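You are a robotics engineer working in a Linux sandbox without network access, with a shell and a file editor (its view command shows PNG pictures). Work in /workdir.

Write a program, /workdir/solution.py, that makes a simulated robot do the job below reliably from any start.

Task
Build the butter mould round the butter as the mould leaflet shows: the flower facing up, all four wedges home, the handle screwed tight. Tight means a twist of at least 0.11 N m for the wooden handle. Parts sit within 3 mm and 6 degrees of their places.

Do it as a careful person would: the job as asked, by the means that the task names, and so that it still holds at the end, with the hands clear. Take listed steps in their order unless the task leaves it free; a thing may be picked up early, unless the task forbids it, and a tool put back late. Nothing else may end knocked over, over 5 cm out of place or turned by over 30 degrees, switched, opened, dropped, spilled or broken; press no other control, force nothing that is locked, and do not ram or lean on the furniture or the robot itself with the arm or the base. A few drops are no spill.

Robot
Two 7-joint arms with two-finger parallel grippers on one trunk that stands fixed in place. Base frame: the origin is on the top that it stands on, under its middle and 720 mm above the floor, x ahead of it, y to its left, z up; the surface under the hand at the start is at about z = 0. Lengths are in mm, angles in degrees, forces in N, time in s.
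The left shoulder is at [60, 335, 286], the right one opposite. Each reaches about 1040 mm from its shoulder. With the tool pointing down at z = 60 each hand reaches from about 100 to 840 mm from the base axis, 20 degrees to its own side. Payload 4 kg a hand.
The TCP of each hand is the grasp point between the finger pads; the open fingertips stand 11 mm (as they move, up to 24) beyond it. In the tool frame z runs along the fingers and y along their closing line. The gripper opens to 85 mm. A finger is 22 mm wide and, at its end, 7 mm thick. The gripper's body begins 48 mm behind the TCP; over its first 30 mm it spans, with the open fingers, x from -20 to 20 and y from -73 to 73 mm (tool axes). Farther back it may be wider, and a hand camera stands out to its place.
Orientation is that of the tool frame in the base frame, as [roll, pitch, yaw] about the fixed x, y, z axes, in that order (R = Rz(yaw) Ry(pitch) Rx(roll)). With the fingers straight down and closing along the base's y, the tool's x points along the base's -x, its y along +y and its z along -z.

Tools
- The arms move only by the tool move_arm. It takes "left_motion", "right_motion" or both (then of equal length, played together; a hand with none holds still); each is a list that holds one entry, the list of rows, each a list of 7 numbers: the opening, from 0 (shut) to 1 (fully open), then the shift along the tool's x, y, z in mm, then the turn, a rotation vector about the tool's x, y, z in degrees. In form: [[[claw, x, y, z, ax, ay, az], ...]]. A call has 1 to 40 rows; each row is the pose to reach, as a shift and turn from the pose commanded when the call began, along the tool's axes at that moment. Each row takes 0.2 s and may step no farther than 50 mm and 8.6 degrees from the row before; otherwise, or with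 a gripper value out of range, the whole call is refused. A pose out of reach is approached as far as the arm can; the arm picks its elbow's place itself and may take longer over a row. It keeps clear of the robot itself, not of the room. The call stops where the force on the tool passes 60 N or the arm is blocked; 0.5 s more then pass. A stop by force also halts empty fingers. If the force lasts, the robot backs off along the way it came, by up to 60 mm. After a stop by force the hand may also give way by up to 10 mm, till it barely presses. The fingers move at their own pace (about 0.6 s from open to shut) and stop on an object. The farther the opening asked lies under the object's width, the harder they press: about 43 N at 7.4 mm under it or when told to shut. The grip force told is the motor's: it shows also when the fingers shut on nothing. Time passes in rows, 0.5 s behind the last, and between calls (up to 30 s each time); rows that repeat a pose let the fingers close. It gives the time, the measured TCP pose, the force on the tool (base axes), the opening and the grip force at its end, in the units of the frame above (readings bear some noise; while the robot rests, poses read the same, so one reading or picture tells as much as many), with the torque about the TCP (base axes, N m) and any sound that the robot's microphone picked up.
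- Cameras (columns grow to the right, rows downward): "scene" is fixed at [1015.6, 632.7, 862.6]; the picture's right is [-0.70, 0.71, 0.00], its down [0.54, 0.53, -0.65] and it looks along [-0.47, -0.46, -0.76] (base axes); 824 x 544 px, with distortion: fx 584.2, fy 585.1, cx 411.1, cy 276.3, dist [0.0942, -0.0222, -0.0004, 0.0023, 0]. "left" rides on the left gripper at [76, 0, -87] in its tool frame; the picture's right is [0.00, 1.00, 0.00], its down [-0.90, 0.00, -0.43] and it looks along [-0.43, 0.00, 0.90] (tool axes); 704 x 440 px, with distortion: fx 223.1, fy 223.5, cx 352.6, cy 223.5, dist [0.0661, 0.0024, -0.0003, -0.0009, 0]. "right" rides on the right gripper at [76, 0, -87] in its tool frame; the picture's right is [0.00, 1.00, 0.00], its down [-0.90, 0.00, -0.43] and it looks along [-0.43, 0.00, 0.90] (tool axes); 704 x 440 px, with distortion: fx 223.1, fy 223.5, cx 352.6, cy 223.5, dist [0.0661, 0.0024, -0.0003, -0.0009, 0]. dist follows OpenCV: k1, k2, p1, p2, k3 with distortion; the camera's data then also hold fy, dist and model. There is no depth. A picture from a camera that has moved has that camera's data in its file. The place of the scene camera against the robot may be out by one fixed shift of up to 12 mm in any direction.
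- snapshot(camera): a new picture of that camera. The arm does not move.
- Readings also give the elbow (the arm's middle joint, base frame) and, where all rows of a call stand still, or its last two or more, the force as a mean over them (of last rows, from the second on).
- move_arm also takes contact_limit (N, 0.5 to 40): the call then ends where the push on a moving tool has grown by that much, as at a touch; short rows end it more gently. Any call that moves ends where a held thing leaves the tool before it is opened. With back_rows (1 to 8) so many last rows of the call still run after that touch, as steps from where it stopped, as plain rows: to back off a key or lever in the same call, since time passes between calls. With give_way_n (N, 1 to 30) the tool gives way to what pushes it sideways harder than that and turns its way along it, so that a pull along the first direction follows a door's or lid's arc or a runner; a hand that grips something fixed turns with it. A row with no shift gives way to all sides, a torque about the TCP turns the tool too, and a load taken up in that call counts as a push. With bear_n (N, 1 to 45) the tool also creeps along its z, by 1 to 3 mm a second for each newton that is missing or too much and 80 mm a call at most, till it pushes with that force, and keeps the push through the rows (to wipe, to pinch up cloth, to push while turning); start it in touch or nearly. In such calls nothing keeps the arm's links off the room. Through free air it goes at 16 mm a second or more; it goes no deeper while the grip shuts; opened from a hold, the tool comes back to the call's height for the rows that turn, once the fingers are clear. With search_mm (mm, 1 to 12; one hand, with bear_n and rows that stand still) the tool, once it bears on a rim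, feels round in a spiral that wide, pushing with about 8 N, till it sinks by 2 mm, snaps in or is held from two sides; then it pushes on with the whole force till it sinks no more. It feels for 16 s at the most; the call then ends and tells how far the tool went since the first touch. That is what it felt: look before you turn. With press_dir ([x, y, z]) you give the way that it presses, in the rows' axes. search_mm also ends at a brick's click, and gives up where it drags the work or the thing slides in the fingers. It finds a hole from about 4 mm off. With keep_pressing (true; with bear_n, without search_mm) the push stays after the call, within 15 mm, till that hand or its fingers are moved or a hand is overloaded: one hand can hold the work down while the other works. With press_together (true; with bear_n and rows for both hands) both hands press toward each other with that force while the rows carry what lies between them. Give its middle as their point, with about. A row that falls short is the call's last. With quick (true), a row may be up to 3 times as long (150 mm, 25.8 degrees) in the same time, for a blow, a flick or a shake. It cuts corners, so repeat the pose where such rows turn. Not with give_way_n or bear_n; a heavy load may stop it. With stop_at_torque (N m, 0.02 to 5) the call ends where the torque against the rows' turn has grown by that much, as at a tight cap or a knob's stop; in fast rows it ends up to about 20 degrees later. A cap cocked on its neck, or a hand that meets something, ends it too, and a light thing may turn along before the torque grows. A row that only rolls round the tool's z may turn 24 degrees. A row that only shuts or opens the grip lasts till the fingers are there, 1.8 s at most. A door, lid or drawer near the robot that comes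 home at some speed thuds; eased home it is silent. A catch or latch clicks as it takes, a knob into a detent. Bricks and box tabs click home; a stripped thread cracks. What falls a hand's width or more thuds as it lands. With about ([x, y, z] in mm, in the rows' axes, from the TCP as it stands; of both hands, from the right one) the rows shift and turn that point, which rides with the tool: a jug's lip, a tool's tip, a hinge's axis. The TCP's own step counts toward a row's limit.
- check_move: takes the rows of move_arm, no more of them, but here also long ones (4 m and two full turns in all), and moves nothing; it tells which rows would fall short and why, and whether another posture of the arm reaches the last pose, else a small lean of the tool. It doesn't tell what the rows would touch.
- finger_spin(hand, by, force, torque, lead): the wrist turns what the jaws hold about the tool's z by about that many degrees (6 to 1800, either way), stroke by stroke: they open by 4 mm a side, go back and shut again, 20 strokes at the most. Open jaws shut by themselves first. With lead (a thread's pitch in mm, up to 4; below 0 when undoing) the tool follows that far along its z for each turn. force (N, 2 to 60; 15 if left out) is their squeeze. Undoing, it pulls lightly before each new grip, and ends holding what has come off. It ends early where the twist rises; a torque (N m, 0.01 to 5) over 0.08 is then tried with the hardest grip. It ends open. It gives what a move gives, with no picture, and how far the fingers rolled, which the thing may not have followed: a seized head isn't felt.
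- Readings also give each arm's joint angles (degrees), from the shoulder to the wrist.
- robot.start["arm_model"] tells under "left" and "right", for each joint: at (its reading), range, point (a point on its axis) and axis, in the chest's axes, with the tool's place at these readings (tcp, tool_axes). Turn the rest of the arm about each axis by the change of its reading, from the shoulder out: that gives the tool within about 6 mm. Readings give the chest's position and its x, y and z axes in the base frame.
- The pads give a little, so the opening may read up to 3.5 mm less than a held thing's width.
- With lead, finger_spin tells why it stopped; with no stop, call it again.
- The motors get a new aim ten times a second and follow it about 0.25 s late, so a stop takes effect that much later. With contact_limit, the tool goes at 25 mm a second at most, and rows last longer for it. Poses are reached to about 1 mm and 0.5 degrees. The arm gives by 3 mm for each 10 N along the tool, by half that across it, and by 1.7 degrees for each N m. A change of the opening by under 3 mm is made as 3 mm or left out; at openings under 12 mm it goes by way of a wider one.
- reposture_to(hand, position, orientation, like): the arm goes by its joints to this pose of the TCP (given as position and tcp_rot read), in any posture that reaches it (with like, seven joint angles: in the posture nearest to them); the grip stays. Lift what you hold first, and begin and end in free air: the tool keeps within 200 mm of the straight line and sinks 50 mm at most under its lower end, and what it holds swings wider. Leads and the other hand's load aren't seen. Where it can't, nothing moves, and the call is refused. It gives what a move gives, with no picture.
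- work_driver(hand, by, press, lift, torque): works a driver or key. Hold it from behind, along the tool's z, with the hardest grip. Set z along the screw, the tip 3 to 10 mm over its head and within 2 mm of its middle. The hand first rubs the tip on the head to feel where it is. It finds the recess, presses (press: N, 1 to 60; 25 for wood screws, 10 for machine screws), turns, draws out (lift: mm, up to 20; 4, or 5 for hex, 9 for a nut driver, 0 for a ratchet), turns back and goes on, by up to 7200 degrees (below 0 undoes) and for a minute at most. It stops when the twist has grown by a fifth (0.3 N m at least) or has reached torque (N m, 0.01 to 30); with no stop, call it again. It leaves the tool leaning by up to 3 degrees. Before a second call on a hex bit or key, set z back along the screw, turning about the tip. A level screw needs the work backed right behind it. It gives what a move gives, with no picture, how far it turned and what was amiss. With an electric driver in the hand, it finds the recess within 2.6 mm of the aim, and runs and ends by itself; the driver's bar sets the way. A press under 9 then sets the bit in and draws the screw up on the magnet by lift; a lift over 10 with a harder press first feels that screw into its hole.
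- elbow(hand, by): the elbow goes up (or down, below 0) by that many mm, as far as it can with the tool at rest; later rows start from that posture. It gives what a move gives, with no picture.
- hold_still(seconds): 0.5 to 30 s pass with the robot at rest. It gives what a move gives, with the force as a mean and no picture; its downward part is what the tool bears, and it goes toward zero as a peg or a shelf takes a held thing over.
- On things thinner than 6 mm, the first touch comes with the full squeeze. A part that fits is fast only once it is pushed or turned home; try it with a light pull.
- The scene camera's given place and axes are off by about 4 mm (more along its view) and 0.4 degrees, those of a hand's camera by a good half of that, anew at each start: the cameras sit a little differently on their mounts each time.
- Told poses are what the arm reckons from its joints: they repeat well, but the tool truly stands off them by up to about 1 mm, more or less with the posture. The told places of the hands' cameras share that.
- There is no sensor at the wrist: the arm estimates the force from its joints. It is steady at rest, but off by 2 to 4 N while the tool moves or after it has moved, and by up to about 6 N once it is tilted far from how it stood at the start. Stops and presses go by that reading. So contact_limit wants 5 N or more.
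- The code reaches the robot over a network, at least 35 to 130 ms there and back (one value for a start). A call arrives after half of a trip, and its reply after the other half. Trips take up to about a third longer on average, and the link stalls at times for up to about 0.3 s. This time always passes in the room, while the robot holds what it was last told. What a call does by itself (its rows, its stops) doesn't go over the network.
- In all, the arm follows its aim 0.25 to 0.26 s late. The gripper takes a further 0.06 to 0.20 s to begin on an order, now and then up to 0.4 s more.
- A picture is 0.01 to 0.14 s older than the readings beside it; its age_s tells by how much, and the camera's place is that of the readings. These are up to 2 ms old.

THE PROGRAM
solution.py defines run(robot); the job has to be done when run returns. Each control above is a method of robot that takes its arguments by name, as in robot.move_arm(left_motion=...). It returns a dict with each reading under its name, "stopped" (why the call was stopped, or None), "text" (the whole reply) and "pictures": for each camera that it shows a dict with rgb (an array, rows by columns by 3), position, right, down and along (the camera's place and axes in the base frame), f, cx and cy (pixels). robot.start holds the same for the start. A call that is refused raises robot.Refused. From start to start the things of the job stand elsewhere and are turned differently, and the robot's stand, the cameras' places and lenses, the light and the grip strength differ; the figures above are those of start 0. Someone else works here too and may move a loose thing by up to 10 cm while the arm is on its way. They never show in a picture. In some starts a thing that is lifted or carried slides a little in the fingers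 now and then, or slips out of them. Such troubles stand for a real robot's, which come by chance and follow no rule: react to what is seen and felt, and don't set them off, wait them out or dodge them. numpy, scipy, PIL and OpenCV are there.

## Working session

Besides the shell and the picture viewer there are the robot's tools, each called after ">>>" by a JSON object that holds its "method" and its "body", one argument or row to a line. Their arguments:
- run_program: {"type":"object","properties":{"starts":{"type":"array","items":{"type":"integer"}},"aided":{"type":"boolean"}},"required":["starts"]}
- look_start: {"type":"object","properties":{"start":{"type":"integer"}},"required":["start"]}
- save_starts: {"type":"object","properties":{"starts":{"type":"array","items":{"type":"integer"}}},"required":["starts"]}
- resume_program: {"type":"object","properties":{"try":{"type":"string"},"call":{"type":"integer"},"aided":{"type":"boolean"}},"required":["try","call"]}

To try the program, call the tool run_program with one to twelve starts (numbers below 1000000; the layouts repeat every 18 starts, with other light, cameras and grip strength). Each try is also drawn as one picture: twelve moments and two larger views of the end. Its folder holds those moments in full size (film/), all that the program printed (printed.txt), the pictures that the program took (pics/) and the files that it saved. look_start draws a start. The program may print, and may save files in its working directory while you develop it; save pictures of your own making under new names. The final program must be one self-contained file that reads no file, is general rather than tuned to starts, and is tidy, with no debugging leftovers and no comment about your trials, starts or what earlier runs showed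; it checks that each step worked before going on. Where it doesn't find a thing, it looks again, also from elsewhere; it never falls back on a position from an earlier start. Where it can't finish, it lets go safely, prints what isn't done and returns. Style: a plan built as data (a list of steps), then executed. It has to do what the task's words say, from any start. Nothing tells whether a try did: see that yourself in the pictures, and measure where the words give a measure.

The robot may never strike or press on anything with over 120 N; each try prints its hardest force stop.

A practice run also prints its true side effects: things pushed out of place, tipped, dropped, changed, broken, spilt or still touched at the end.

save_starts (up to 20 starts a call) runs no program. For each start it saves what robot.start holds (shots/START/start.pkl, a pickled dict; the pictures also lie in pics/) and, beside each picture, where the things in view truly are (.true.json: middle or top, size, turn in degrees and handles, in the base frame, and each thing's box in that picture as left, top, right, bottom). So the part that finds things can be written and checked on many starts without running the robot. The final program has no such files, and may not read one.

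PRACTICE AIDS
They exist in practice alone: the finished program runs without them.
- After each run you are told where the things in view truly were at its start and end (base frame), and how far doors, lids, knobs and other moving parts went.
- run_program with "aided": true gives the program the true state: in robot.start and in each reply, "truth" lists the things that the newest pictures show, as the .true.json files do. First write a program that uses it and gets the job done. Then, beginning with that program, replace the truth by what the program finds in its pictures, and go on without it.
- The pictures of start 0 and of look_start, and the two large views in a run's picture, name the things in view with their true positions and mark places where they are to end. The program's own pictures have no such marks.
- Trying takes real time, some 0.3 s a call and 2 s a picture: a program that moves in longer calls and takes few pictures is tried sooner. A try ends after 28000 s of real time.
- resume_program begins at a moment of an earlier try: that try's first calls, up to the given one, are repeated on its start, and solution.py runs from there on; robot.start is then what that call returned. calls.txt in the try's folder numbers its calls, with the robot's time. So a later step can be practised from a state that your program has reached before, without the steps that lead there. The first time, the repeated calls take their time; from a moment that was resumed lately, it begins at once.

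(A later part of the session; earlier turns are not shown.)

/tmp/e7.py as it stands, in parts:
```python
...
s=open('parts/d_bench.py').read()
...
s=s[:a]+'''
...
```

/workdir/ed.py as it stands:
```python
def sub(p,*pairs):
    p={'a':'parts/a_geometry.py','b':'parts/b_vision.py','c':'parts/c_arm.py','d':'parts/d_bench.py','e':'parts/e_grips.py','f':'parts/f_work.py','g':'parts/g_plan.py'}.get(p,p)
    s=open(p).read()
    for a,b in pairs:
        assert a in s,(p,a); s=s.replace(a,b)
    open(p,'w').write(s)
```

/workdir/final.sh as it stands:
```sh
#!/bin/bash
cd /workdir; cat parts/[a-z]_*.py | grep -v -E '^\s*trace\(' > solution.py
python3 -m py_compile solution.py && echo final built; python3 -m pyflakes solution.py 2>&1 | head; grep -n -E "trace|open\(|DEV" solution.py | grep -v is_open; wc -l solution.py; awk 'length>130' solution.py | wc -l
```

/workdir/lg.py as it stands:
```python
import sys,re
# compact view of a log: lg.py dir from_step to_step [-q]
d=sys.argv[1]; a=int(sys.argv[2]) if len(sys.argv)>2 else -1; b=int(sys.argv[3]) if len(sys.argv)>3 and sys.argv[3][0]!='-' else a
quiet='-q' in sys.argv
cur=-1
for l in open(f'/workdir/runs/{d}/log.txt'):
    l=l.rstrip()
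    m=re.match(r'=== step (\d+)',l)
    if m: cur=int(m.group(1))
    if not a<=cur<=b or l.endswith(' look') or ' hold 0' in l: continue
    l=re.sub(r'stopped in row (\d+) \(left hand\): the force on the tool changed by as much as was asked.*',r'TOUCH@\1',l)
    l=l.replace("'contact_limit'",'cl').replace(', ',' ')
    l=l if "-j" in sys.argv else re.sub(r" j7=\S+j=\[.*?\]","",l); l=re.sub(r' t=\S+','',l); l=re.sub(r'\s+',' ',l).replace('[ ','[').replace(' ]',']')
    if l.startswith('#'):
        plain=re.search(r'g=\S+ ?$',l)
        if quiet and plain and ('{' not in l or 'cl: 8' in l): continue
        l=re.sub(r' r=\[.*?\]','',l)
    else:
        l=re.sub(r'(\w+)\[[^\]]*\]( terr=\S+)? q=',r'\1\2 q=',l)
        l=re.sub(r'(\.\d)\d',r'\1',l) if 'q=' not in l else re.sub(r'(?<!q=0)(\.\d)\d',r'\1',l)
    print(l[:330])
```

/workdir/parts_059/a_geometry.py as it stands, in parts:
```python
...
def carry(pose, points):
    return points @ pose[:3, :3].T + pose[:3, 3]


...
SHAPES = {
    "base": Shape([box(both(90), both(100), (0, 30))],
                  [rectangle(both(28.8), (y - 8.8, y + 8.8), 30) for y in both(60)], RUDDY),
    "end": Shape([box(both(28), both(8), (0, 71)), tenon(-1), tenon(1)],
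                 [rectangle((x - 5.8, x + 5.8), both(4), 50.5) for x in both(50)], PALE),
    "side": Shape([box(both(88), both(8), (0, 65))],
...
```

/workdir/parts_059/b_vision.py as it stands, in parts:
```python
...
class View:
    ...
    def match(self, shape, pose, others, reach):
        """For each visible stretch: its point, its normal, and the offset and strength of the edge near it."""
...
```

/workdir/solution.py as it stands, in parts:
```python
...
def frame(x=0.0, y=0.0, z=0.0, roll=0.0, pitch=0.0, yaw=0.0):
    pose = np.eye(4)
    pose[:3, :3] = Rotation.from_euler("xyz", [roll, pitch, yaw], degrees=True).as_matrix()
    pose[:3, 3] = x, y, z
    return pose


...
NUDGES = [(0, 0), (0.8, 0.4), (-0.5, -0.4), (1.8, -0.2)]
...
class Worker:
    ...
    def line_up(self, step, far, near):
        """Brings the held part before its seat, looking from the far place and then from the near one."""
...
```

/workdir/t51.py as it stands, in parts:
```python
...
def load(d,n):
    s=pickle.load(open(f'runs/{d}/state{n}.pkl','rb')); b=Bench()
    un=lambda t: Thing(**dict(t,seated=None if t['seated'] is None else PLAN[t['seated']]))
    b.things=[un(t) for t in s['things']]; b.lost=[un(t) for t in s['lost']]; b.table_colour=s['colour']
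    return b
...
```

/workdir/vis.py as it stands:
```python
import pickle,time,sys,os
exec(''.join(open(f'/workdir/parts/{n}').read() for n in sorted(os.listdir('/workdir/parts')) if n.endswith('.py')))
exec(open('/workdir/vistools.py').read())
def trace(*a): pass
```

```bash
cd /workdir && cat cv.py; cat t37.py; grep -h -E "^  down" runs/05[348]_*/log.txt runs/060*/log.txt | wc -l; python3 - <<'E'
import glob,re,numpy as np
# sink attempts for wedges in all dev runs since 045
for f in sorted(glob.glob('/workdir/runs/0[4-6]*/log.txt')):
    step=-1
    for l in open(f):
        m=re.match(r'=== step (\d+)',l)
        if m: step=int(m[1])
        if l.startswith('  down') and 6<=step<=9:
            v=np.array(re.findall(r'-?\d+\.?\d*(?:e-?\d+)?',l),float)
            if v[2]>4.5: print(f.split('/')[-2],step,v[:3].round(1),end=' | ')
E
```

```text
# views of a clean run
from vis import *
import json,glob
@functools.cache
def mount(d):
    s=pickle.load(open(f"shots/{d.split('start')[1]}/start.pkl",'rb'))
    return inv(frame(*s['left_position'],*s['left_tcp_rot']))@told_camera(s['pictures']['left'])
def raw(d,n,width=85,err=np.eye(4)):
    p=json.load(open(f'runs/{d}/pics/{n:03d}_left.json')); p['rgb']=cv2.imread(f'runs/{d}/pics/{n:03d}_left.png')[...,::-1].copy()
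    v=View(p,told_camera(p)@inv(mount(d)),told_camera(p)@err,gripper_shape(width)); v.tag=n; v.truth=[]
    return v
@functools.cache
def calib(d):
    N=sorted(int(os.path.basename(f).split("_")[0]) for f in glob.glob(f"runs/{d}/pics/*left.json")); V=[raw(d,n) for n in N[1:9]]
    colour=np.median(np.vstack([hues(v.image[::8,::8])[v.free[::8,::8]>0.9] for v in V]),0)
    ns=sorted(int(os.path.basename(f).split('_')[0]) for f in glob.glob(f'runs/{d}/pics/*left.json'))[9:13]
    f,err=calibrate(frame(500,200),[raw(d,n) for n in ns]); return err,colour,f
def cview(d,n,width=85): return raw(d,n,width,calib(d)[0])
from cv import *
d=sys.argv[1]; lo,hi=map(int,sys.argv[2:4])
for n in sorted(int(os.path.basename(f).split("_")[0]) for f in glob.glob(f"runs/{d}/pics/*left.json")):
    if lo<=n<=hi:
        t=told_camera(json.load(open(f'runs/{d}/pics/{n:03d}_left.json')))@inv(mount(d)); e,w=raised_elbow(t)
        print(n,*t[:3,3].round().astype(int),f'h{heading_of(t):.0f} l{angle_between(t[:3,2],-UP):.0f}',*([f'w{norm(w):.0f} e{e[2]/e[0]:.2f}'] if e[2]/e[0]<.6 else []),end=' | ')
190
040_start21 9 [ 0.1  0.2 20.5] | 041_start23 8 [-0.4  0.2 21. ] | 044_start24 9 [ 0.7  0.  20.5] | 047_start32 9 [ 0.2  0.1 20. ] | 047_start33 8 [ 0.2  0.1 20.3] | 047_start37 8 [-0.3 -0.  20. ] | 047_start37 8 [-0.6 -0.4 19.8] | 047_start37 8 [ 1.   0.3 19.8] | 051_start216 8 [ 0.1 -0.3 20.3] | 051_start217 8 [-0.1  0.3 18.9] | 051_start217 9 [-0.1 -0.1 19.6] | 053_start218 9 [-0.8 -0.2 20.8] | 060_start235 9 [-0.2  0.2 20.3] | 
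```

>>> {"method": "save_starts", "body": {
  "starts": [235]
}}

```text
shots/235: start.pkl, pics/000_scene.true.json, pics/000_right.true.json, pics/000_left.true.json
```

```bash
cd /workdir && python3 lg.py 060_start235 8 9 -q | grep -v -E "elbo" | cut -c1-170 | head -44
```

```text
=== step 8 near left wedge (resume at call 204) cpu 56
 grip: wedge[613.8 487.6 11.9 0.0 0. 1.6] terr=1.2 1.4 [613.8 487.6 88.4 -179.9 0. 1.6] 32 [449. 259.5 44.3 -0.0 -0.0 0.1] [448.9 259.5 120.7 179.9 -0.0 0.1]
 inspect: wedge terr=1.2 q=0.75 l=78 n=75 [614.1 487.6 11.7 0.0 -0.0 0.6] fit#89
 held: wedge terr=2.0 q=0.76 l=76 n=56 [448.1 259.6 99.2 0.0 -0.2 179.7] [-0.7 -0.2 3.3 -0.1 -0.2 0.5] fit#90
 base: base terr=1.2 q=0.57 l=57 n=621 [498.8 199.6 0.0 -0.0 -0.0 0.1] fit#91
 base:host: end terr=1.3 q=0.76 l=76 n=99 [499.7 138.9 24.7 -0.2 0.0 0.2] [0.1 0.0 0. -0.0 -0.0 -0.1] fit#92
 base:host: end terr=0.8 q=0.70 l=70 n=58 [499.3 259.4 24.2 0.0 -0.1 0.1] [-0.0 0.0 0.0 0. -0.0 0.0] fit#93
 held: wedge terr=2.5 q=0.71 l=71 n=41 [448.5 258.9 77.5 0.1 -0.4 -179.8] [0.1 0.3 0.4 -0.1 -0.0 0.0] fit#94
 base: base terr=1.3 q=0.57 l=57 n=574 [499.1 199.4 0.1 -0.0 -0.0 0.1] fit#95
 base:host: end terr=0.9 q=0.79 l=79 n=95 [500.1 138.8 24.7 -0.3 0.0 0.2] [0.0 0.0 0. -0.0 -0.0 -0.0] fit#96
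 base:host: end terr=0.5 q=0.77 l=77 n=52 [499.6 259.2 24.3 0.0 -0.1 0.2] [0.0 0.0 0.0 -0. -0. 0.0] fit#97
#217 move 20 {cl: 6} p=[450.3 259.2 124.4] F=[-1.8 0.0 -1.6] w=16.1 g=33.8
 down: [-0.5 0.0 -0.8 0.0 0.2 0.0]
 base: base terr=1.0 q=0.62 l=62 n=399 [499.3 199.7 -0.0 -0.0 -0.0 -0.0] fit#98
 confirm: wedge terr=1.8 q=0.62 l=62 n=40 [450.2 260.1 43.8 -0.0 -0.1 -179.6] [-0.5 -0.5 -0.5 -0.0 -0.2 0.3] fit#99
=== step 9 near right wedge (resume at call 222) cpu 58
 grip: wedge[613.9 534.0 11.9 0. 0.0 5.0] terr=1.0 1.4 [613.9 534. 88.4 -180. 0.0 5.0] 32 [449.8 139.1 44.4 -0.0 -0.0 -0.0] [449.6 139.1 120.8 179.9 -0.0 -0.0]
 inspect: wedge terr=1.0 q=0.75 l=79 n=87 [613.8 533.7 11.5 -0. 0. 1.1] fit#100
 held: wedge terr=0.6 q=0.76 l=76 n=49 [450.3 139.0 102.5 0.2 0.7 179.5] [-0.8 -0.1 0.3 -0.0 0.7 0.5] fit#101
 base: base terr=0.7 q=0.58 l=58 n=654 [499.2 199.9 -0.5 -0.0 -0.0 0.0] fit#102
 base:host: end terr=1.1 q=0.75 l=75 n=59 [499.9 139.3 24.0 -0.3 0.0 0.2] [-0.2 0. 0.0 -0. -0.0 0.1] fit#103
 base:host: end terr=1.7 q=0.74 l=74 n=92 [499.9 259.8 23.5 0.0 -0.0 0.0] [0.0 0.1 0.0 0. 0.0 -0.1] fit#104
 held: wedge terr=1.9 q=0.72 l=72 n=41 [450.5 138.9 77.8 0.2 0.3 -179.9] [0.0 0.1 0.2 -0.0 -0.0 0.0] fit#105
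 base: base terr=1.0 q=0.62 l=62 n=614 [499.5 199.7 -0.6 0.0 -0.0 0.2] fit#106
 base:host: end terr=0.8 q=0.73 l=73 n=52 [500.4 139.1 24.0 -0.2 0.0 0.2] [-0.0 0.0 0.0 -0. -0.0 -0.1] fit#107
 base:host: end terr=1.4 q=0.72 l=72 n=89 [500.0 259.7 23.6 0.0 -0.0 0.1] [-0.1 0.1 0.0 0. 0.0 -0.1] fit#108
#235 move 20 {cl: 6} p=[451.3 138.8 141.3] F=[0.9 0.3 0.8] w=16.1 g=33.5 TOUCH@11
 down: [-0.1 0.2 20.3 0.0 0.0 0.1]
 held: wedge terr=2.3 q=0.76 l=76 n=48 [449.9 139.3 101.7 -0.2 -0.0 -179.7] [-0.1 -0.1 -0.0 0.0 0.0 0.0] fit#109
 base: base terr=0.8 q=0.61 l=61 n=731 [499.1 199.8 -0.6 0.0 -0.0 0.1] fit#110
 base:host: end terr=1.3 q=0.75 l=75 n=59 [500. 139.2 23.9 -0.2 0.0 0.1] [0.1 0.0 0.0 -0. -0.0 0.] fit#111
 base:host: end terr=1.8 q=0.78 l=78 n=93 [499.8 260. 23.5 0.0 0.0 0.0] [0.1 0.1 0.0 -0.0 0.0 0.0] fit#112
 held: wedge terr=2.0 q=0.74 l=74 n=43 [449.3 138.6 77.7 -0.2 -0.1 -179.7] [0.0 -0.0 0.1 -0.0 -0.0 0.0] fit#113
 base: base terr=1.1 q=0.61 l=61 n=621 [499.4 199.6 -0.6 0.0 -0.0 0.1] fit#114
 base:host: end terr=0.8 q=0.68 l=68 n=51 [500.3 139.1 24.0 -0.2 0.0 0.2] [-0.0 0.0 0.0 -0. -0.0 0.0] fit#115
 base:host: end terr=1.4 q=0.77 l=77 n=91 [500.1 259.8 23.6 0.0 0.0 0.1] [0.0 0.0 0.0 -0.0 -0.0 -0.0] fit#116
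#241 move 20 {cl: 6} p=[450.9 138.0 120.7] F=[0.3 -0.6 2.1] w=16.1 g=34.0
 down: [-0.4 0.2 -0.3 -0.0 -0.0 0.1]
 base: base terr=0.9 q=0.63 l=63 n=371 [499.3 200.2 -0.7 0.0 -0.0 0.3] fit#117
 confirm: wedge terr=1.6 q=0.61 l=61 n=37 [450.7 140.0 42.5 -0.7 0.1 -179.4] [-0.7 -0.6 -1.0 -0.7 0.1 0.1] fit#118
```

```bash
cd /workdir && cat > t57.py <<'E'
from vis import *
import glob,re
out={'near':[],'far':[]}
for f in sorted(glob.glob('runs/0[4-6]*/log.txt')):
    d=f.split('/')[1]; step=-1; last=None
    for l in open(f):
        m=re.match(r'=== step (\d+)',l)
        if m: step=int(m[1])
        if l.startswith('  held: wedge') and 'fit#' in l: last=int(l.split('fit#')[1])
        if l.startswith('  down') and 6<=step<=9 and last:
            try:
                F=pickle.load(open(f'runs/{d}/fits/{last:03d}.pkl','rb')); T=pickle.load(open(f"runs/{d}/views/{F['views'][0]:03d}.pkl",'rb'))['truth']
            except Exception: continue
            w=carry(F['pose'],SHAPES['wedge'].middle); tw=[t['centre'] for t in T if 'wedge' in t['name'] and 'centre' in t]; te=[t['centre'] for t in T if t['name']=='mould end' and 'centre' in t]
            if not tw or not te: continue
            tw=min(tw[::-1],key=lambda c:norm(w-c)); e=min((p[:3,3] for k,p in F['others'] if k=='end'),key=lambda c:norm(c-w)); te=min(te[::-1],key=lambda c:norm(e[:2]-c[:2]))
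            if norm(w-tw)<6: out['near' if step>7 else 'far'].append((tw[0]-te[0])-(w[0]-e[0]))
for k,v in out.items(): print(k,len(v),np.round([np.mean(v),np.std(v),*np.percentile(v,[0,5,50,95,100])],2))
E
python3 t57.py
```

```text
near 73 [ 0.62  0.69 -1.47 -0.46  0.69  1.53  1.81]
far 62 [ 0.48  0.74 -1.14 -0.48  0.45  1.91  2.99]
```

```bash
cd /workdir && python3 - <<'E'
from ed import sub
sub('g',('''    host: str = "end"                   # the kind of part whose play the seat shares
''','''    host: str = "end"                   # the kind of part whose play the seat shares
    offset: float = 0                   # how far along its x the part is aimed off its seat, to pass a neighbour
'''),
('''frame(-50.4, 60, 44.5, yaw=180), 30),''','''frame(-50.4, 60, 44.5, yaw=180), 30, offset=1),'''),
('''frame(-50.4, -60, 44.5, yaw=180), 30),''','''frame(-50.4, -60, 44.5, yaw=180), 30, offset=1),'''))
sub('f',('''        for nudge in NUDGES:
            seat = self.line_up(step, frame(z=step.entry + 28), frame(z=step.entry + 4)) @ frame(*nudge)
''','''        for x, y in NUDGES:
            seat = self.line_up(step, frame(z=step.entry + 28), frame(z=step.entry + 4)) @ frame(x + step.offset, y)
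'''))
E
./final.sh 2>&1 | grep -v pyflakes; diff final_059.py solution.py; python3 -c "
import solution as s; print([(p.name,p.offset) for p in s.PLAN if p.offset])"; cp solution.py final_062.py
```

```text
final built
1871 solution.py
0
1685,1686c1685,1686
<         for nudge in NUDGES:
<             seat = self.line_up(step, frame(z=step.entry + 28), frame(z=step.entry + 4)) @ frame(*nudge)
---
>         for x, y in NUDGES:
>             seat = self.line_up(step, frame(z=step.entry + 28), frame(z=step.entry + 4)) @ frame(x + step.offset, y)
1843a1844
>     offset: float = 0                   # how far along its x the part is aimed off its seat, to pass a neighbour
1855,1856c1856,1857
<     Step("near left wedge", "wedge", frame(-50.4, 60, 44.5, yaw=180), 30),
<     Step("near right wedge", "wedge", frame(-50.4, -60, 44.5, yaw=180), 30),
---
>     Step("near left wedge", "wedge", frame(-50.4, 60, 44.5, yaw=180), 30, offset=1),
>     Step("near right wedge", "wedge", frame(-50.4, -60, 44.5, yaw=180), 30, offset=1),
[('near left wedge', 1), ('near right wedge', 1)]
```

>>> {"method": "run_program", "body": {
  "starts": [243,244,245,246,247,248,249,250,251,252,253,254]
}}

```text
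start 243: the program ran to its end; ended at 732 s after 362 calls; force stops 0; side effects: none; picture: runs/063_start243/film.png
truly, at the start (base frame, mm): mould end middle [484.0, -70.0, 46.0], turned -166.0 degrees; mould side middle [601.0, -41.0, 43.0], turned 104.0 degrees; mould end middle [426.0, -84.0, 46.0], turned -166.0 degrees; mould side middle [542.0, -55.0, 43.0], turned 104.0 degrees; locking wedge middle [622.0, 409.0, 47.0], turned 94.0 degrees; locking wedge middle [619.0, 454.0, 47.0], turned 94.0 degrees; locking wedge middle [616.0, 500.0, 47.0], turned 94.0 degrees; locking wedge middle [613.0, 546.0, 47.0], turned 94.0 degrees; flower plate middle [527.0, 386.0, 18.0], turned -176.0 degrees; cold butter block middle [521.0, 471.0, 29.0], turned -176.0 degrees; mould lid middle [515.0, 555.0, 32.0], turned -176.0 degrees; wooden handle middle [287.0, 588.0, 17.0], turned 135.0 degrees; butter board middle [513.0, 470.0, 21.0], turned 94.0 degrees; mould wall board middle [518.0, -61.0, 5.0], turned 104.0 degrees; mould leaflet middle [255.0, 223.0, 133.0], turned 90.0 degrees; mould base middle [500.0, 200.0, 15.0], turned 90.0 degrees
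truly, at the end (base frame, mm): mould end middle [500.0, 260.0, 60.0], turned -91.0 degrees; mould side middle [536.0, 199.0, 63.0], turned 90.0 degrees; mould end middle [499.0, 140.0, 60.0], turned -90.0 degrees; mould side middle [463.0, 201.0, 63.0], turned 89.0 degrees; locking wedge middle [551.0, 259.0, 80.0], turned 90.0 degrees; locking wedge middle [550.0, 140.0, 80.0], turned 90.0 degrees; locking wedge middle [449.0, 260.0, 80.0], turned 89.0 degrees; locking wedge middle [449.0, 141.0, 80.0], turned 89.0 degrees; mould lid middle [499.0, 200.0, 105.0], turned 89.0 degrees; wooden handle middle [499.0, 200.0, 140.0], turned 60.0 degrees; butter board middle [513.0, 470.0, 21.0], turned 94.0 degrees; mould leaflet middle [255.0, 223.0, 133.0], turned 90.0 degrees; mould base middle [500.0, 200.0, 15.0], turned 90.0 degrees
Setback: the end has slipped.
The mould is built.

start 244: the program ran to its end; ended at 697 s after 337 calls; force stops 0; side effects: none; picture: runs/063_start244/film.png
truly, at the start (base frame, mm): mould end middle [474.0, -64.0, 46.0], turned -174.0 degrees; mould side middle [593.0, -52.0, 43.0], turned 96.0 degrees; mould end middle [414.0, -70.0, 46.0], turned -174.0 degrees; mould side middle [533.0, -58.0, 43.0], turned 96.0 degrees; locking wedge middle [610.0, 409.0, 47.0], turned 95.0 degrees; locking wedge middle [606.0, 455.0, 47.0], turned 95.0 degrees; locking wedge middle [602.0, 501.0, 47.0], turned 95.0 degrees; locking wedge middle [597.0, 547.0, 47.0], turned 95.0 degrees; flower plate middle [664.0, 183.0, 8.0], turned 31.0 degrees; cold butter block middle [507.0, 469.0, 29.0], turned -175.0 degrees; mould lid middle [499.0, 554.0, 32.0], turned -175.0 degrees; wooden handle middle [288.0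, 627.0, 17.0], turned -59.0 degrees; butter board middle [499.0, 469.0, 21.0], turned 95.0 degrees; mould wall board middle [508.0, -61.0, 5.0], turned 96.0 degrees; mould base middle [500.0, 200.0, 15.0], turned 90.0 degrees; mould leaflet middle [246.0, 214.0, 133.0], turned 89.0 degrees
truly, at the end (base frame, mm): mould end middle [500.0, 260.0, 60.0], turned -91.0 degrees; mould side middle [536.0, 200.0, 63.0], turned 90.0 degrees; mould end middle [500.0, 140.0, 60.0], turned -90.0 degrees; mould side middle [464.0, 201.0, 63.0], turned 90.0 degrees; locking wedge middle [551.0, 259.0, 80.0], turned 89.0 degrees; locking wedge middle [550.0, 140.0, 80.0], turned 90.0 degrees; locking wedge middle [450.0, 261.0, 80.0], turned 89.0 degrees; locking wedge middle [449.0, 141.0, 80.0], turned 89.0 degrees; cold butter block middle [499.0, 199.0, 65.0], turned 91.0 degrees; mould lid middle [500.0, 200.0, 105.0], turned 89.0 degrees; wooden handle middle [500.0, 200.0, 140.0], turned 87.0 degrees; butter board middle [499.0, 469.0, 21.0], turned 95.0 degrees; mould base middle [500.0, 200.0, 15.0], turned 90.0 degrees; mould leaflet middle [246.0, 214.0, 133.0], turned 89.0 degrees
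The mould is built.

start 245: the program ran to its end; ended at 746 s after 363 calls; force stops 0; side effects: none; picture: runs/063_start245/film.png
truly, at the start (base frame, mm): mould end middle [484.0, -54.0, 46.0], turned 168.0 degrees; mould side middle [601.0, -80.0, 43.0], turned 78.0 degrees; mould end middle [425.0, -41.0, 46.0], turned 168.0 degrees; mould side middle [542.0, -67.0, 43.0], turned 78.0 degrees; locking wedge middle [605.0, 399.0, 47.0], turned 91.0 degrees; locking wedge middle [605.0, 445.0, 47.0], turned 91.0 degrees; locking wedge middle [604.0, 491.0, 47.0], turned 91.0 degrees; locking wedge middle [603.0, 537.0, 47.0], turned 91.0 degrees; flower plate middle [672.0, 229.0, 8.0], turned -134.0 degrees; cold butter block middle [507.0, 466.0, 29.0], turned -179.0 degrees; mould lid middle [506.0, 551.0, 32.0], turned -179.0 degrees; wooden handle middle [689.0, 378.0, 17.0], turned 61.0 degrees; butter board middle [499.0, 466.0, 21.0], turned 91.0 degrees; mould wall board middle [518.0, -62.0, 5.0], turned 78.0 degrees; mould leaflet middle [245.0, 224.0, 133.0], turned 89.0 degrees; mould base middle [500.0, 200.0, 15.0], turned 90.0 degrees
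truly, at the end (base frame, mm): mould end middle [500.0, 140.0, 60.0], turned -90.0 degrees; mould side middle [536.0, 200.0, 63.0], turned 90.0 degrees; mould end middle [501.0, 260.0, 60.0], turned -91.0 degrees; mould side middle [464.0, 201.0, 63.0], turned 90.0 degrees; locking wedge middle [551.0, 259.0, 80.0], turned 89.0 degrees; locking wedge middle [551.0, 140.0, 80.0], turned 89.0 degrees; locking wedge middle [450.0, 260.0, 80.0], turned 89.0 degrees; locking wedge middle [449.0, 140.0, 80.0], turned 89.0 degrees; mould lid middle [500.0, 201.0, 105.0], turned 89.0 degrees; wooden handle middle [500.0, 201.0, 140.0], turned 16.0 degrees; butter board middle [499.0, 466.0, 21.0], turned 91.0 degrees; mould base middle [500.0, 200.0, 15.0], turned 90.0 degrees; mould leaflet middle [245.0, 224.0, 133.0], turned 89.0 degrees
Setback: the handle has slipped.
The mould is built.

start 246: the program ran to its end; ended at 701 s after 353 calls; force stops 0; side effects: none; picture: runs/063_start246/film.png
truly, at the start (base frame, mm): mould end middle [487.0, -44.0, 46.0], turned 174.0 degrees; mould side middle [606.0, -56.0, 43.0], turned 84.0 degrees; mould end middle [427.0, -38.0, 46.0], turned 174.0 degrees; mould side middle [546.0, -50.0, 43.0], turned 84.0 degrees; locking wedge middle [615.0, 396.0, 47.0], turned 90.0 degrees; locking wedge middle [615.0, 442.0, 47.0], turned 90.0 degrees; locking wedge middle [615.0, 488.0, 47.0], turned 90.0 degrees; locking wedge middle [615.0, 534.0, 47.0], turned 90.0 degrees; flower plate middle [576.0, 683.0, 8.0], turned -121.0 degrees; cold butter block middle [518.0, 465.0, 29.0], turned 180.0 degrees; mould lid middle [518.0, 550.0, 32.0], turned 180.0 degrees; wooden handle middle [328.0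, 483.0, 17.0], turned 56.0 degrees; butter board middle [510.0, 465.0, 21.0], turned 90.0 degrees; mould wall board middle [521.0, -48.0, 5.0], turned 84.0 degrees; mould leaflet middle [249.0, 239.0, 133.0], turned 94.0 degrees; mould base middle [500.0, 200.0, 15.0], turned 90.0 degrees
truly, at the end (base frame, mm): mould end middle [500.0, 260.0, 60.0], turned -91.0 degrees; mould side middle [536.0, 200.0, 63.0], turned 90.0 degrees; mould end middle [499.0, 140.0, 60.0], turned -90.0 degrees; mould side middle [464.0, 201.0, 63.0], turned 90.0 degrees; locking wedge middle [551.0, 260.0, 80.0], turned 89.0 degrees; locking wedge middle [550.0, 140.0, 80.0], turned 89.0 degrees; locking wedge middle [450.0, 261.0, 80.0], turned 89.0 degrees; locking wedge middle [449.0, 141.0, 80.0], turned 89.0 degrees; mould lid middle [500.0, 201.0, 105.0], turned 89.0 degrees; wooden handle middle [500.0, 201.0, 140.0], turned 111.0 degrees; butter board middle [510.0, 465.0, 21.0], turned 90.0 degrees; mould leaflet middle [249.0, 238.0, 133.0], turned 94.0 degrees; mould base middle [500.0, 200.0, 15.0], turned 90.0 degrees
Setback: the lid has slipped.
The mould is built.

start 247: the program ran to its end; ended at 679 s after 336 calls; force stops 0; side effects: none; picture: runs/063_start247/film.png
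truly, at the start (base frame, mm): mould end middle [474.0, -59.0, 46.0], turned -179.0 degrees; mould side middle [594.0, -58.0, 43.0], turned 91.0 degrees; mould end middle [414.0, -60.0, 46.0], turned -179.0 degrees; mould side middle [534.0, -58.0, 43.0], turned 91.0 degrees; locking wedge middle [615.0, 396.0, 47.0], turned 90.0 degrees; locking wedge middle [615.0, 442.0, 47.0], turned 90.0 degrees; locking wedge middle [615.0, 488.0, 47.0], turned 90.0 degrees; locking wedge middle [615.0, 534.0, 47.0], turned 90.0 degrees; flower plate middle [518.0, 380.0, 18.0], turned 180.0 degrees; cold butter block middle [518.0, 465.0, 29.0], turned 180.0 degrees; mould lid middle [518.0, 550.0, 32.0], turned 180.0 degrees; wooden handle middle [349.0, 436.0, 17.0], turned 92.0 degrees; butter board middle [510.0, 465.0, 21.0], turned 90.0 degrees; mould wall board middle [509.0, -59.0, 5.0], turned 91.0 degrees; mould leaflet middle [253.0, 215.0, 133.0], turned 87.0 degrees; mould base middle [500.0, 200.0, 15.0], turned 90.0 degrees
truly, at the end (base frame, mm): mould end middle [501.0, 260.0, 60.0], turned -90.0 degrees; mould side middle [536.0, 199.0, 63.0], turned 89.0 degrees; mould end middle [500.0, 140.0, 60.0], turned -90.0 degrees; mould side middle [464.0, 200.0, 63.0], turned 90.0 degrees; locking wedge middle [551.0, 259.0, 80.0], turned 89.0 degrees; locking wedge middle [550.0, 140.0, 80.0], turned 89.0 degrees; locking wedge middle [450.0, 260.0, 80.0], turned 90.0 degrees; locking wedge middle [449.0, 140.0, 80.0], turned 89.0 degrees; mould lid middle [500.0, 200.0, 105.0], turned 89.0 degrees; wooden handle middle [500.0, 200.0, 140.0], turned 40.0 degrees; butter board middle [510.0, 465.0, 21.0], turned 90.0 degrees; mould base middle [500.0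, 200.0, 15.0], turned 90.0 degrees; mould leaflet middle [253.0, 213.0, 133.0], turned 86.0 degrees
The mould is built.

start 248: the program ran to its end; ended at 678 s after 344 calls; force stops 0; side effects: none; picture: runs/063_start248/film.png
truly, at the start (base frame, mm): mould end middle [474.0, -61.0, 46.0], turned 174.0 degrees; mould side middle [594.0, -73.0, 43.0], turned 84.0 degrees; mould end middle [415.0, -55.0, 46.0], turned 174.0 degrees; mould side middle [534.0, -67.0, 43.0], turned 84.0 degrees; locking wedge middle [615.0, 396.0, 47.0], turned 90.0 degrees; locking wedge middle [615.0, 442.0, 47.0], turned 90.0 degrees; locking wedge middle [615.0, 488.0, 47.0], turned 90.0 degrees; locking wedge middle [615.0, 534.0, 47.0], turned 90.0 degrees; flower plate middle [665.0, 243.0, 8.0], turned -85.0 degrees; cold butter block middle [518.0, 465.0, 29.0], turned 180.0 degrees; mould lid middle [518.0, 550.0, 32.0], turned 180.0 degrees; wooden handle middle [503.0, 659.0, 17.0], turned 95.0 degrees; butter board middle [510.0, 465.0, 21.0], turned 90.0 degrees; mould leaflet middle [252.0, 237.0, 133.0], turned 89.0 degrees; mould wall board middle [509.0, -65.0, 5.0], turned 84.0 degrees; mould base middle [500.0, 200.0, 15.0], turned 90.0 degrees
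truly, at the end (base frame, mm): mould end middle [501.0, 260.0, 60.0], turned -91.0 degrees; mould side middle [537.0, 200.0, 63.0], turned 89.0 degrees; mould end middle [499.0, 140.0, 60.0], turned -91.0 degrees; mould side middle [464.0, 201.0, 63.0], turned 89.0 degrees; locking wedge middle [552.0, 259.0, 80.0], turned 89.0 degrees; locking wedge middle [550.0, 140.0, 80.0], turned 89.0 degrees; locking wedge middle [450.0, 261.0, 80.0], turned 89.0 degrees; locking wedge middle [449.0, 140.0, 80.0], turned 89.0 degrees; mould lid middle [500.0, 201.0, 105.0], turned 88.0 degrees; wooden handle middle [500.0, 201.0, 140.0], turned -33.0 degrees; butter board middle [510.0, 465.0, 21.0], turned 90.0 degrees; mould leaflet middle [252.0, 237.0, 133.0], turned 89.0 degrees; mould base middle [500.0, 200.0, 15.0], turned 90.0 degrees
The mould is built.

start 249: the program ran to its end; ended at 754 s after 369 calls; force stops 0; side effects: none; picture: runs/063_start249/film.png
truly, at the start (base frame, mm): mould end middle [471.0, -70.0, 46.0], turned 173.0 degrees; mould side middle [591.0, -83.0, 43.0], turned 83.0 degrees; mould end middle [412.0, -63.0, 46.0], turned 173.0 degrees; mould side middle [531.0, -77.0, 43.0], turned 83.0 degrees; locking wedge middle [614.0, 379.0, 47.0], turned 88.0 degrees; locking wedge middle [616.0, 425.0, 47.0], turned 88.0 degrees; locking wedge middle [617.0, 471.0, 47.0], turned 88.0 degrees; locking wedge middle [618.0, 517.0, 47.0], turned 88.0 degrees; flower plate middle [517.0, 366.0, 18.0], turned 178.0 degrees; cold butter block middle [519.0, 451.0, 29.0], turned 178.0 degrees; mould lid middle [522.0, 535.0, 32.0], turned 178.0 degrees; wooden handle middle [427.0, 394.0, 27.0], turned 3.0 degrees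; butter board middle [511.0, 451.0, 21.0], turned 88.0 degrees; mould wall board middle [506.0, -74.0, 5.0], turned 83.0 degrees; mould base middle [500.0, 200.0, 15.0], turned 90.0 degrees; mould leaflet middle [243.0, 216.0, 133.0], turned 86.0 degrees
truly, at the end (base frame, mm): mould end middle [500.0, 260.0, 60.0], turned -90.0 degrees; mould side middle [536.0, 199.0, 63.0], turned 90.0 degrees; mould end middle [500.0, 140.0, 60.0], turned -90.0 degrees; mould side middle [464.0, 199.0, 63.0], turned 90.0 degrees; locking wedge middle [551.0, 259.0, 80.0], turned 90.0 degrees; locking wedge middle [550.0, 140.0, 80.0], turned 90.0 degrees; locking wedge middle [449.0, 260.0, 80.0], turned 90.0 degrees; locking wedge middle [449.0, 140.0, 80.0], turned 89.0 degrees; mould lid middle [499.0, 199.0, 105.0], turned 90.0 degrees; wooden handle middle [499.0, 199.0, 140.0], turned -47.0 degrees; butter board middle [511.0, 451.0, 21.0], turned 88.0 degrees; mould base middle [500.0, 200.0, 15.0], turned 90.0 degrees; mould leaflet middle [243.0, 216.0, 133.0], turned 86.0 degrees
Setback: the end has slipped.
The mould is built.

start 250: the program ran to its end; ended at 667 s after 342 calls; force stops 0; side effects: none; picture: runs/063_start250/film.png
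truly, at the start (base frame, mm): mould end middle [470.0, -62.0, 46.0], turned 177.0 degrees; mould side middle [590.0, -68.0, 43.0], turned 87.0 degrees; mould end middle [410.0, -59.0, 46.0], turned 177.0 degrees; mould side middle [530.0, -65.0, 43.0], turned 87.0 degrees; locking wedge middle [612.0, 403.0, 47.0], turned 90.0 degrees; locking wedge middle [611.0, 449.0, 47.0], turned 90.0 degrees; locking wedge middle [611.0, 495.0, 47.0], turned 90.0 degrees; locking wedge middle [611.0, 541.0, 47.0], turned 90.0 degrees; flower plate middle [683.0, 289.0, 8.0], turned -68.0 degrees; cold butter block middle [514.0, 471.0, 29.0], turned -180.0 degrees; mould lid middle [514.0, 556.0, 32.0], turned -180.0 degrees; wooden handle middle [615.0, 633.0, 17.0], turned 21.0 degrees; mould wall board middle [505.0, -64.0, 5.0], turned 87.0 degrees; mould leaflet middle [254.0, 214.0, 133.0], turned 90.0 degrees; mould base middle [500.0, 200.0, 15.0], turned 90.0 degrees; butter board middle [506.0, 471.0, 21.0], turned 90.0 degrees
truly, at the end (base frame, mm): mould end middle [501.0, 260.0, 60.0], turned -90.0 degrees; mould side middle [537.0, 199.0, 63.0], turned 89.0 degrees; mould end middle [500.0, 140.0, 60.0], turned -91.0 degrees; mould side middle [464.0, 201.0, 63.0], turned 90.0 degrees; locking wedge middle [552.0, 259.0, 80.0], turned 89.0 degrees; locking wedge middle [551.0, 139.0, 80.0], turned 89.0 degrees; locking wedge middle [450.0, 260.0, 80.0], turned 90.0 degrees; locking wedge middle [450.0, 140.0, 80.0], turned 89.0 degrees; mould lid middle [500.0, 200.0, 105.0], turned 88.0 degrees; wooden handle middle [500.0, 200.0, 140.0], turned 14.0 degrees; butter board middle [506.0, 471.0, 21.0], turned 90.0 degrees; mould base middle [500.0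, 200.0, 15.0], turned 90.0 degrees; mould leaflet middle [254.0, 214.0, 133.0], turned 90.0 degrees
The mould is built.

start 251: the program ran to its end; ended at 810 s after 376 calls; force stops 0; side effects: none; picture: runs/063_start251/film.png
truly, at the start (base frame, mm): mould end middle [490.0, -68.0, 46.0], turned 173.0 degrees; mould side middle [609.0, -83.0, 43.0], turned 83.0 degrees; mould end middle [430.0, -61.0, 46.0], turned 173.0 degrees; mould side middle [549.0, -76.0, 43.0], turned 83.0 degrees; locking wedge middle [620.0, 381.0, 47.0], turned 91.0 degrees; locking wedge middle [619.0, 427.0, 47.0], turned 91.0 degrees; locking wedge middle [618.0, 473.0, 47.0], turned 91.0 degrees; locking wedge middle [617.0, 519.0, 47.0], turned 91.0 degrees; flower plate middle [523.0, 363.0, 18.0], turned -179.0 degrees; cold butter block middle [521.0, 448.0, 29.0], turned -179.0 degrees; mould lid middle [520.0, 533.0, 32.0], turned -179.0 degrees; wooden handle middle [404.0, 385.0, 27.0], turned 59.0 degrees; butter board middle [513.0, 448.0, 21.0], turned 91.0 degrees; mould wall board middle [524.0, -73.0, 5.0], turned 83.0 degrees; mould base middle [500.0, 200.0, 15.0], turned 90.0 degrees; mould leaflet middle [250.0, 224.0, 133.0], turned 89.0 degrees
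truly, at the end (base frame, mm): mould end middle [500.0, 139.0, 60.0], turned -90.0 degrees; mould side middle [537.0, 198.0, 63.0], turned 89.0 degrees; mould end middle [501.0, 260.0, 60.0], turned -91.0 degrees; mould side middle [464.0, 199.0, 63.0], turned 90.0 degrees; locking wedge middle [551.0, 259.0, 80.0], turned 89.0 degrees; locking wedge middle [551.0, 138.0, 80.0], turned 90.0 degrees; locking wedge middle [450.0, 260.0, 80.0], turned 89.0 degrees; locking wedge middle [449.0, 139.0, 80.0], turned 90.0 degrees; mould lid middle [500.0, 198.0, 105.0], turned 89.0 degrees; wooden handle middle [500.0, 198.0, 140.0], turned -55.0 degrees; butter board middle [513.0, 448.0, 21.0], turned 91.0 degrees; mould leaflet middle [250.0, 224.0, 133.0], turned 89.0 degrees; mould base middle [500.0, 200.0, 15.0], turned 90.0 degrees
Setback: the plate has slipped.
Setback: the wedge is not where it was.
The mould is built.

start 252: the program ran to its end; ended at 684 s after 340 calls; force stops 0; side effects: none; picture: runs/063_start252/film.png
truly, at the start (base frame, mm): mould end middle [483.0, -60.0, 46.0], turned 164.0 degrees; mould side middle [598.0, -92.0, 43.0], turned 74.0 degrees; mould end middle [425.0, -43.0, 46.0], turned 164.0 degrees; mould side middle [541.0, -76.0, 43.0], turned 74.0 degrees; locking wedge middle [609.0, 394.0, 47.0], turned 92.0 degrees; locking wedge middle [607.0, 440.0, 47.0], turned 92.0 degrees; locking wedge middle [605.0, 486.0, 47.0], turned 92.0 degrees; locking wedge middle [604.0, 532.0, 47.0], turned 92.0 degrees; flower plate middle [365.0, 507.0, 16.0], turned -97.0 degrees; cold butter block middle [509.0, 459.0, 29.0], turned -178.0 degrees; mould lid middle [506.0, 544.0, 32.0], turned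 -178.0 degrees; wooden handle middle [619.0, 345.0, 27.0], turned 100.0 degrees; mould leaflet middle [246.0, 214.0, 133.0], turned 90.0 degrees; mould base middle [500.0, 200.0, 15.0], turned 90.0 degrees; mould wall board middle [517.0, -69.0, 5.0], turned 74.0 degrees; butter board middle [501.0, 459.0, 21.0], turned 92.0 degrees
truly, at the end (base frame, mm): mould end middle [500.0, 140.0, 60.0], turned -90.0 degrees; mould side middle [536.0, 199.0, 63.0], turned 90.0 degrees; mould end middle [500.0, 260.0, 60.0], turned -90.0 degrees; mould side middle [464.0, 201.0, 63.0], turned 90.0 degrees; locking wedge middle [551.0, 259.0, 80.0], turned 90.0 degrees; locking wedge middle [550.0, 139.0, 80.0], turned 90.0 degrees; locking wedge middle [450.0, 260.0, 80.0], turned 90.0 degrees; locking wedge middle [449.0, 140.0, 80.0], turned 89.0 degrees; mould lid middle [500.0, 200.0, 105.0], turned 89.0 degrees; wooden handle middle [500.0, 200.0, 140.0], turned 19.0 degrees; butter board middle [501.0, 459.0, 21.0], turned 92.0 degrees; mould base middle [500.0, 200.0, 15.0], turned 90.0 degrees; mould leaflet middle [246.0, 214.0, 133.0], turned 90.0 degrees
The mould is built.

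start 253: the program ran to its end; ended at 653 s after 322 calls; force stops 0; side effects: none; picture: runs/063_start253/film.png
truly, at the start (base frame, mm): mould end middle [484.0, -59.0, 46.0], turned -175.0 degrees; mould side middle [604.0, -50.0, 43.0], turned 95.0 degrees; mould end middle [424.0, -64.0, 46.0], turned -175.0 degrees; mould side middle [544.0, -54.0, 43.0], turned 95.0 degrees; locking wedge middle [615.0, 396.0, 47.0], turned 90.0 degrees; locking wedge middle [615.0, 442.0, 47.0], turned 90.0 degrees; locking wedge middle [615.0, 488.0, 47.0], turned 90.0 degrees; locking wedge middle [615.0, 534.0, 47.0], turned 90.0 degrees; flower plate middle [650.0, 277.0, 8.0], turned 70.0 degrees; cold butter block middle [518.0, 465.0, 29.0], turned 180.0 degrees; mould lid middle [518.0, 550.0, 32.0], turned 180.0 degrees; wooden handle middle [473.0, 610.0, 17.0], turned -104.0 degrees; butter board middle [510.0, 465.0, 21.0], turned 90.0 degrees; mould base middle [500.0, 200.0, 15.0], turned 90.0 degrees; mould wall board middle [519.0, -56.0, 5.0], turned 95.0 degrees; mould leaflet middle [245.0, 237.0, 133.0], turned 92.0 degrees
truly, at the end (base frame, mm): mould end middle [501.0, 260.0, 60.0], turned -91.0 degrees; mould side middle [536.0, 200.0, 63.0], turned 89.0 degrees; mould end middle [499.0, 140.0, 60.0], turned -91.0 degrees; mould side middle [464.0, 202.0, 63.0], turned 89.0 degrees; locking wedge middle [551.0, 259.0, 80.0], turned 89.0 degrees; locking wedge middle [550.0, 140.0, 80.0], turned 90.0 degrees; locking wedge middle [450.0, 261.0, 80.0], turned 89.0 degrees; locking wedge middle [449.0, 141.0, 80.0], turned 89.0 degrees; mould lid middle [500.0, 201.0, 105.0], turned 89.0 degrees; wooden handle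 middle [500.0, 201.0, 140.0], turned -49.0 degrees; butter board middle [510.0, 465.0, 21.0], turned 90.0 degrees; mould leaflet middle [245.0, 237.0, 133.0], turned 92.0 degrees; mould base middle [500.0, 200.0, 15.0], turned 90.0 degrees
The mould is built.

start 254: the program ran to its end; ended at 639 s after 322 calls; force stops 0; side effects: none; picture: runs/063_start254/film.png
truly, at the start (base frame, mm): mould end middle [484.0, -45.0, 46.0], turned 173.0 degrees; mould side middle [603.0, -60.0, 43.0], turned 83.0 degrees; mould end middle [424.0, -37.0, 46.0], turned 173.0 degrees; mould side middle [543.0, -52.0, 43.0], turned 83.0 degrees; locking wedge middle [624.0, 405.0, 47.0], turned 92.0 degrees; locking wedge middle [622.0, 451.0, 47.0], turned 92.0 degrees; locking wedge middle [620.0, 497.0, 47.0], turned 92.0 degrees; locking wedge middle [618.0, 543.0, 47.0], turned 92.0 degrees; flower plate middle [468.0, 369.0, 18.0], turned 156.0 degrees; cold butter block middle [524.0, 470.0, 29.0], turned -178.0 degrees; mould lid middle [521.0, 555.0, 32.0], turned -178.0 degrees; wooden handle middle [702.0, 347.0, 17.0], turned 3.0 degrees; mould wall board middle [519.0, -49.0, 5.0], turned 83.0 degrees; mould leaflet middle [263.0, 224.0, 133.0], turned 88.0 degrees; butter board middle [516.0, 470.0, 21.0], turned 92.0 degrees; mould base middle [500.0, 200.0, 15.0], turned 90.0 degrees
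truly, at the end (base frame, mm): mould end middle [500.0, 260.0, 60.0], turned -91.0 degrees; mould side middle [536.0, 198.0, 63.0], turned 89.0 degrees; mould end middle [499.0, 139.0, 60.0], turned -91.0 degrees; mould side middle [463.0, 199.0, 63.0], turned 89.0 degrees; locking wedge middle [551.0, 259.0, 80.0], turned 89.0 degrees; locking wedge middle [550.0, 139.0, 80.0], turned 90.0 degrees; locking wedge middle [449.0, 260.0, 80.0], turned 89.0 degrees; locking wedge middle [449.0, 139.0, 80.0], turned 89.0 degrees; mould lid middle [499.0, 198.0, 105.0], turned 88.0 degrees; wooden handle middle [499.0, 198.0, 140.0], turned -77.0 degrees; butter board middle [516.0, 470.0, 21.0], turned 92.0 degrees; mould leaflet middle [263.0, 224.0, 133.0], turned 88.0 degrees; mould base middle [500.0, 200.0, 15.0], turned 90.0 degrees
The mould is built.
```

```bash
cd /workdir; python3 t56.py 063 243 254; cmp solution.py runs/063_start254/solution.py && echo "delivered file = tested file"; grep -n -E "trace|open\(|pickle|json|truth|DEV|import " solution.py | grep -v is_open; for s in $(seq 243 254); do echo -n "$s:$(grep -c finger_spin runs/063_start$s/calls.txt) "; done; echo; grep -n -i -E "start [0-9]|trial|earlier run|debug|todo" solution.py
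```

```text
delivered file = tested file
6:import copy
7:import functools
8:import itertools
9:from dataclasses import dataclass, field
11:import cv2
12:import numpy as np
13:from numpy.linalg import inv, norm
14:from scipy.spatial import ConvexHull
15:from scipy.spatial.transform import Rotation
243:7 244:7 245:7 246:7 247:7 248:7 249:7 250:7 251:7 252:7 253:7 254:7 
```

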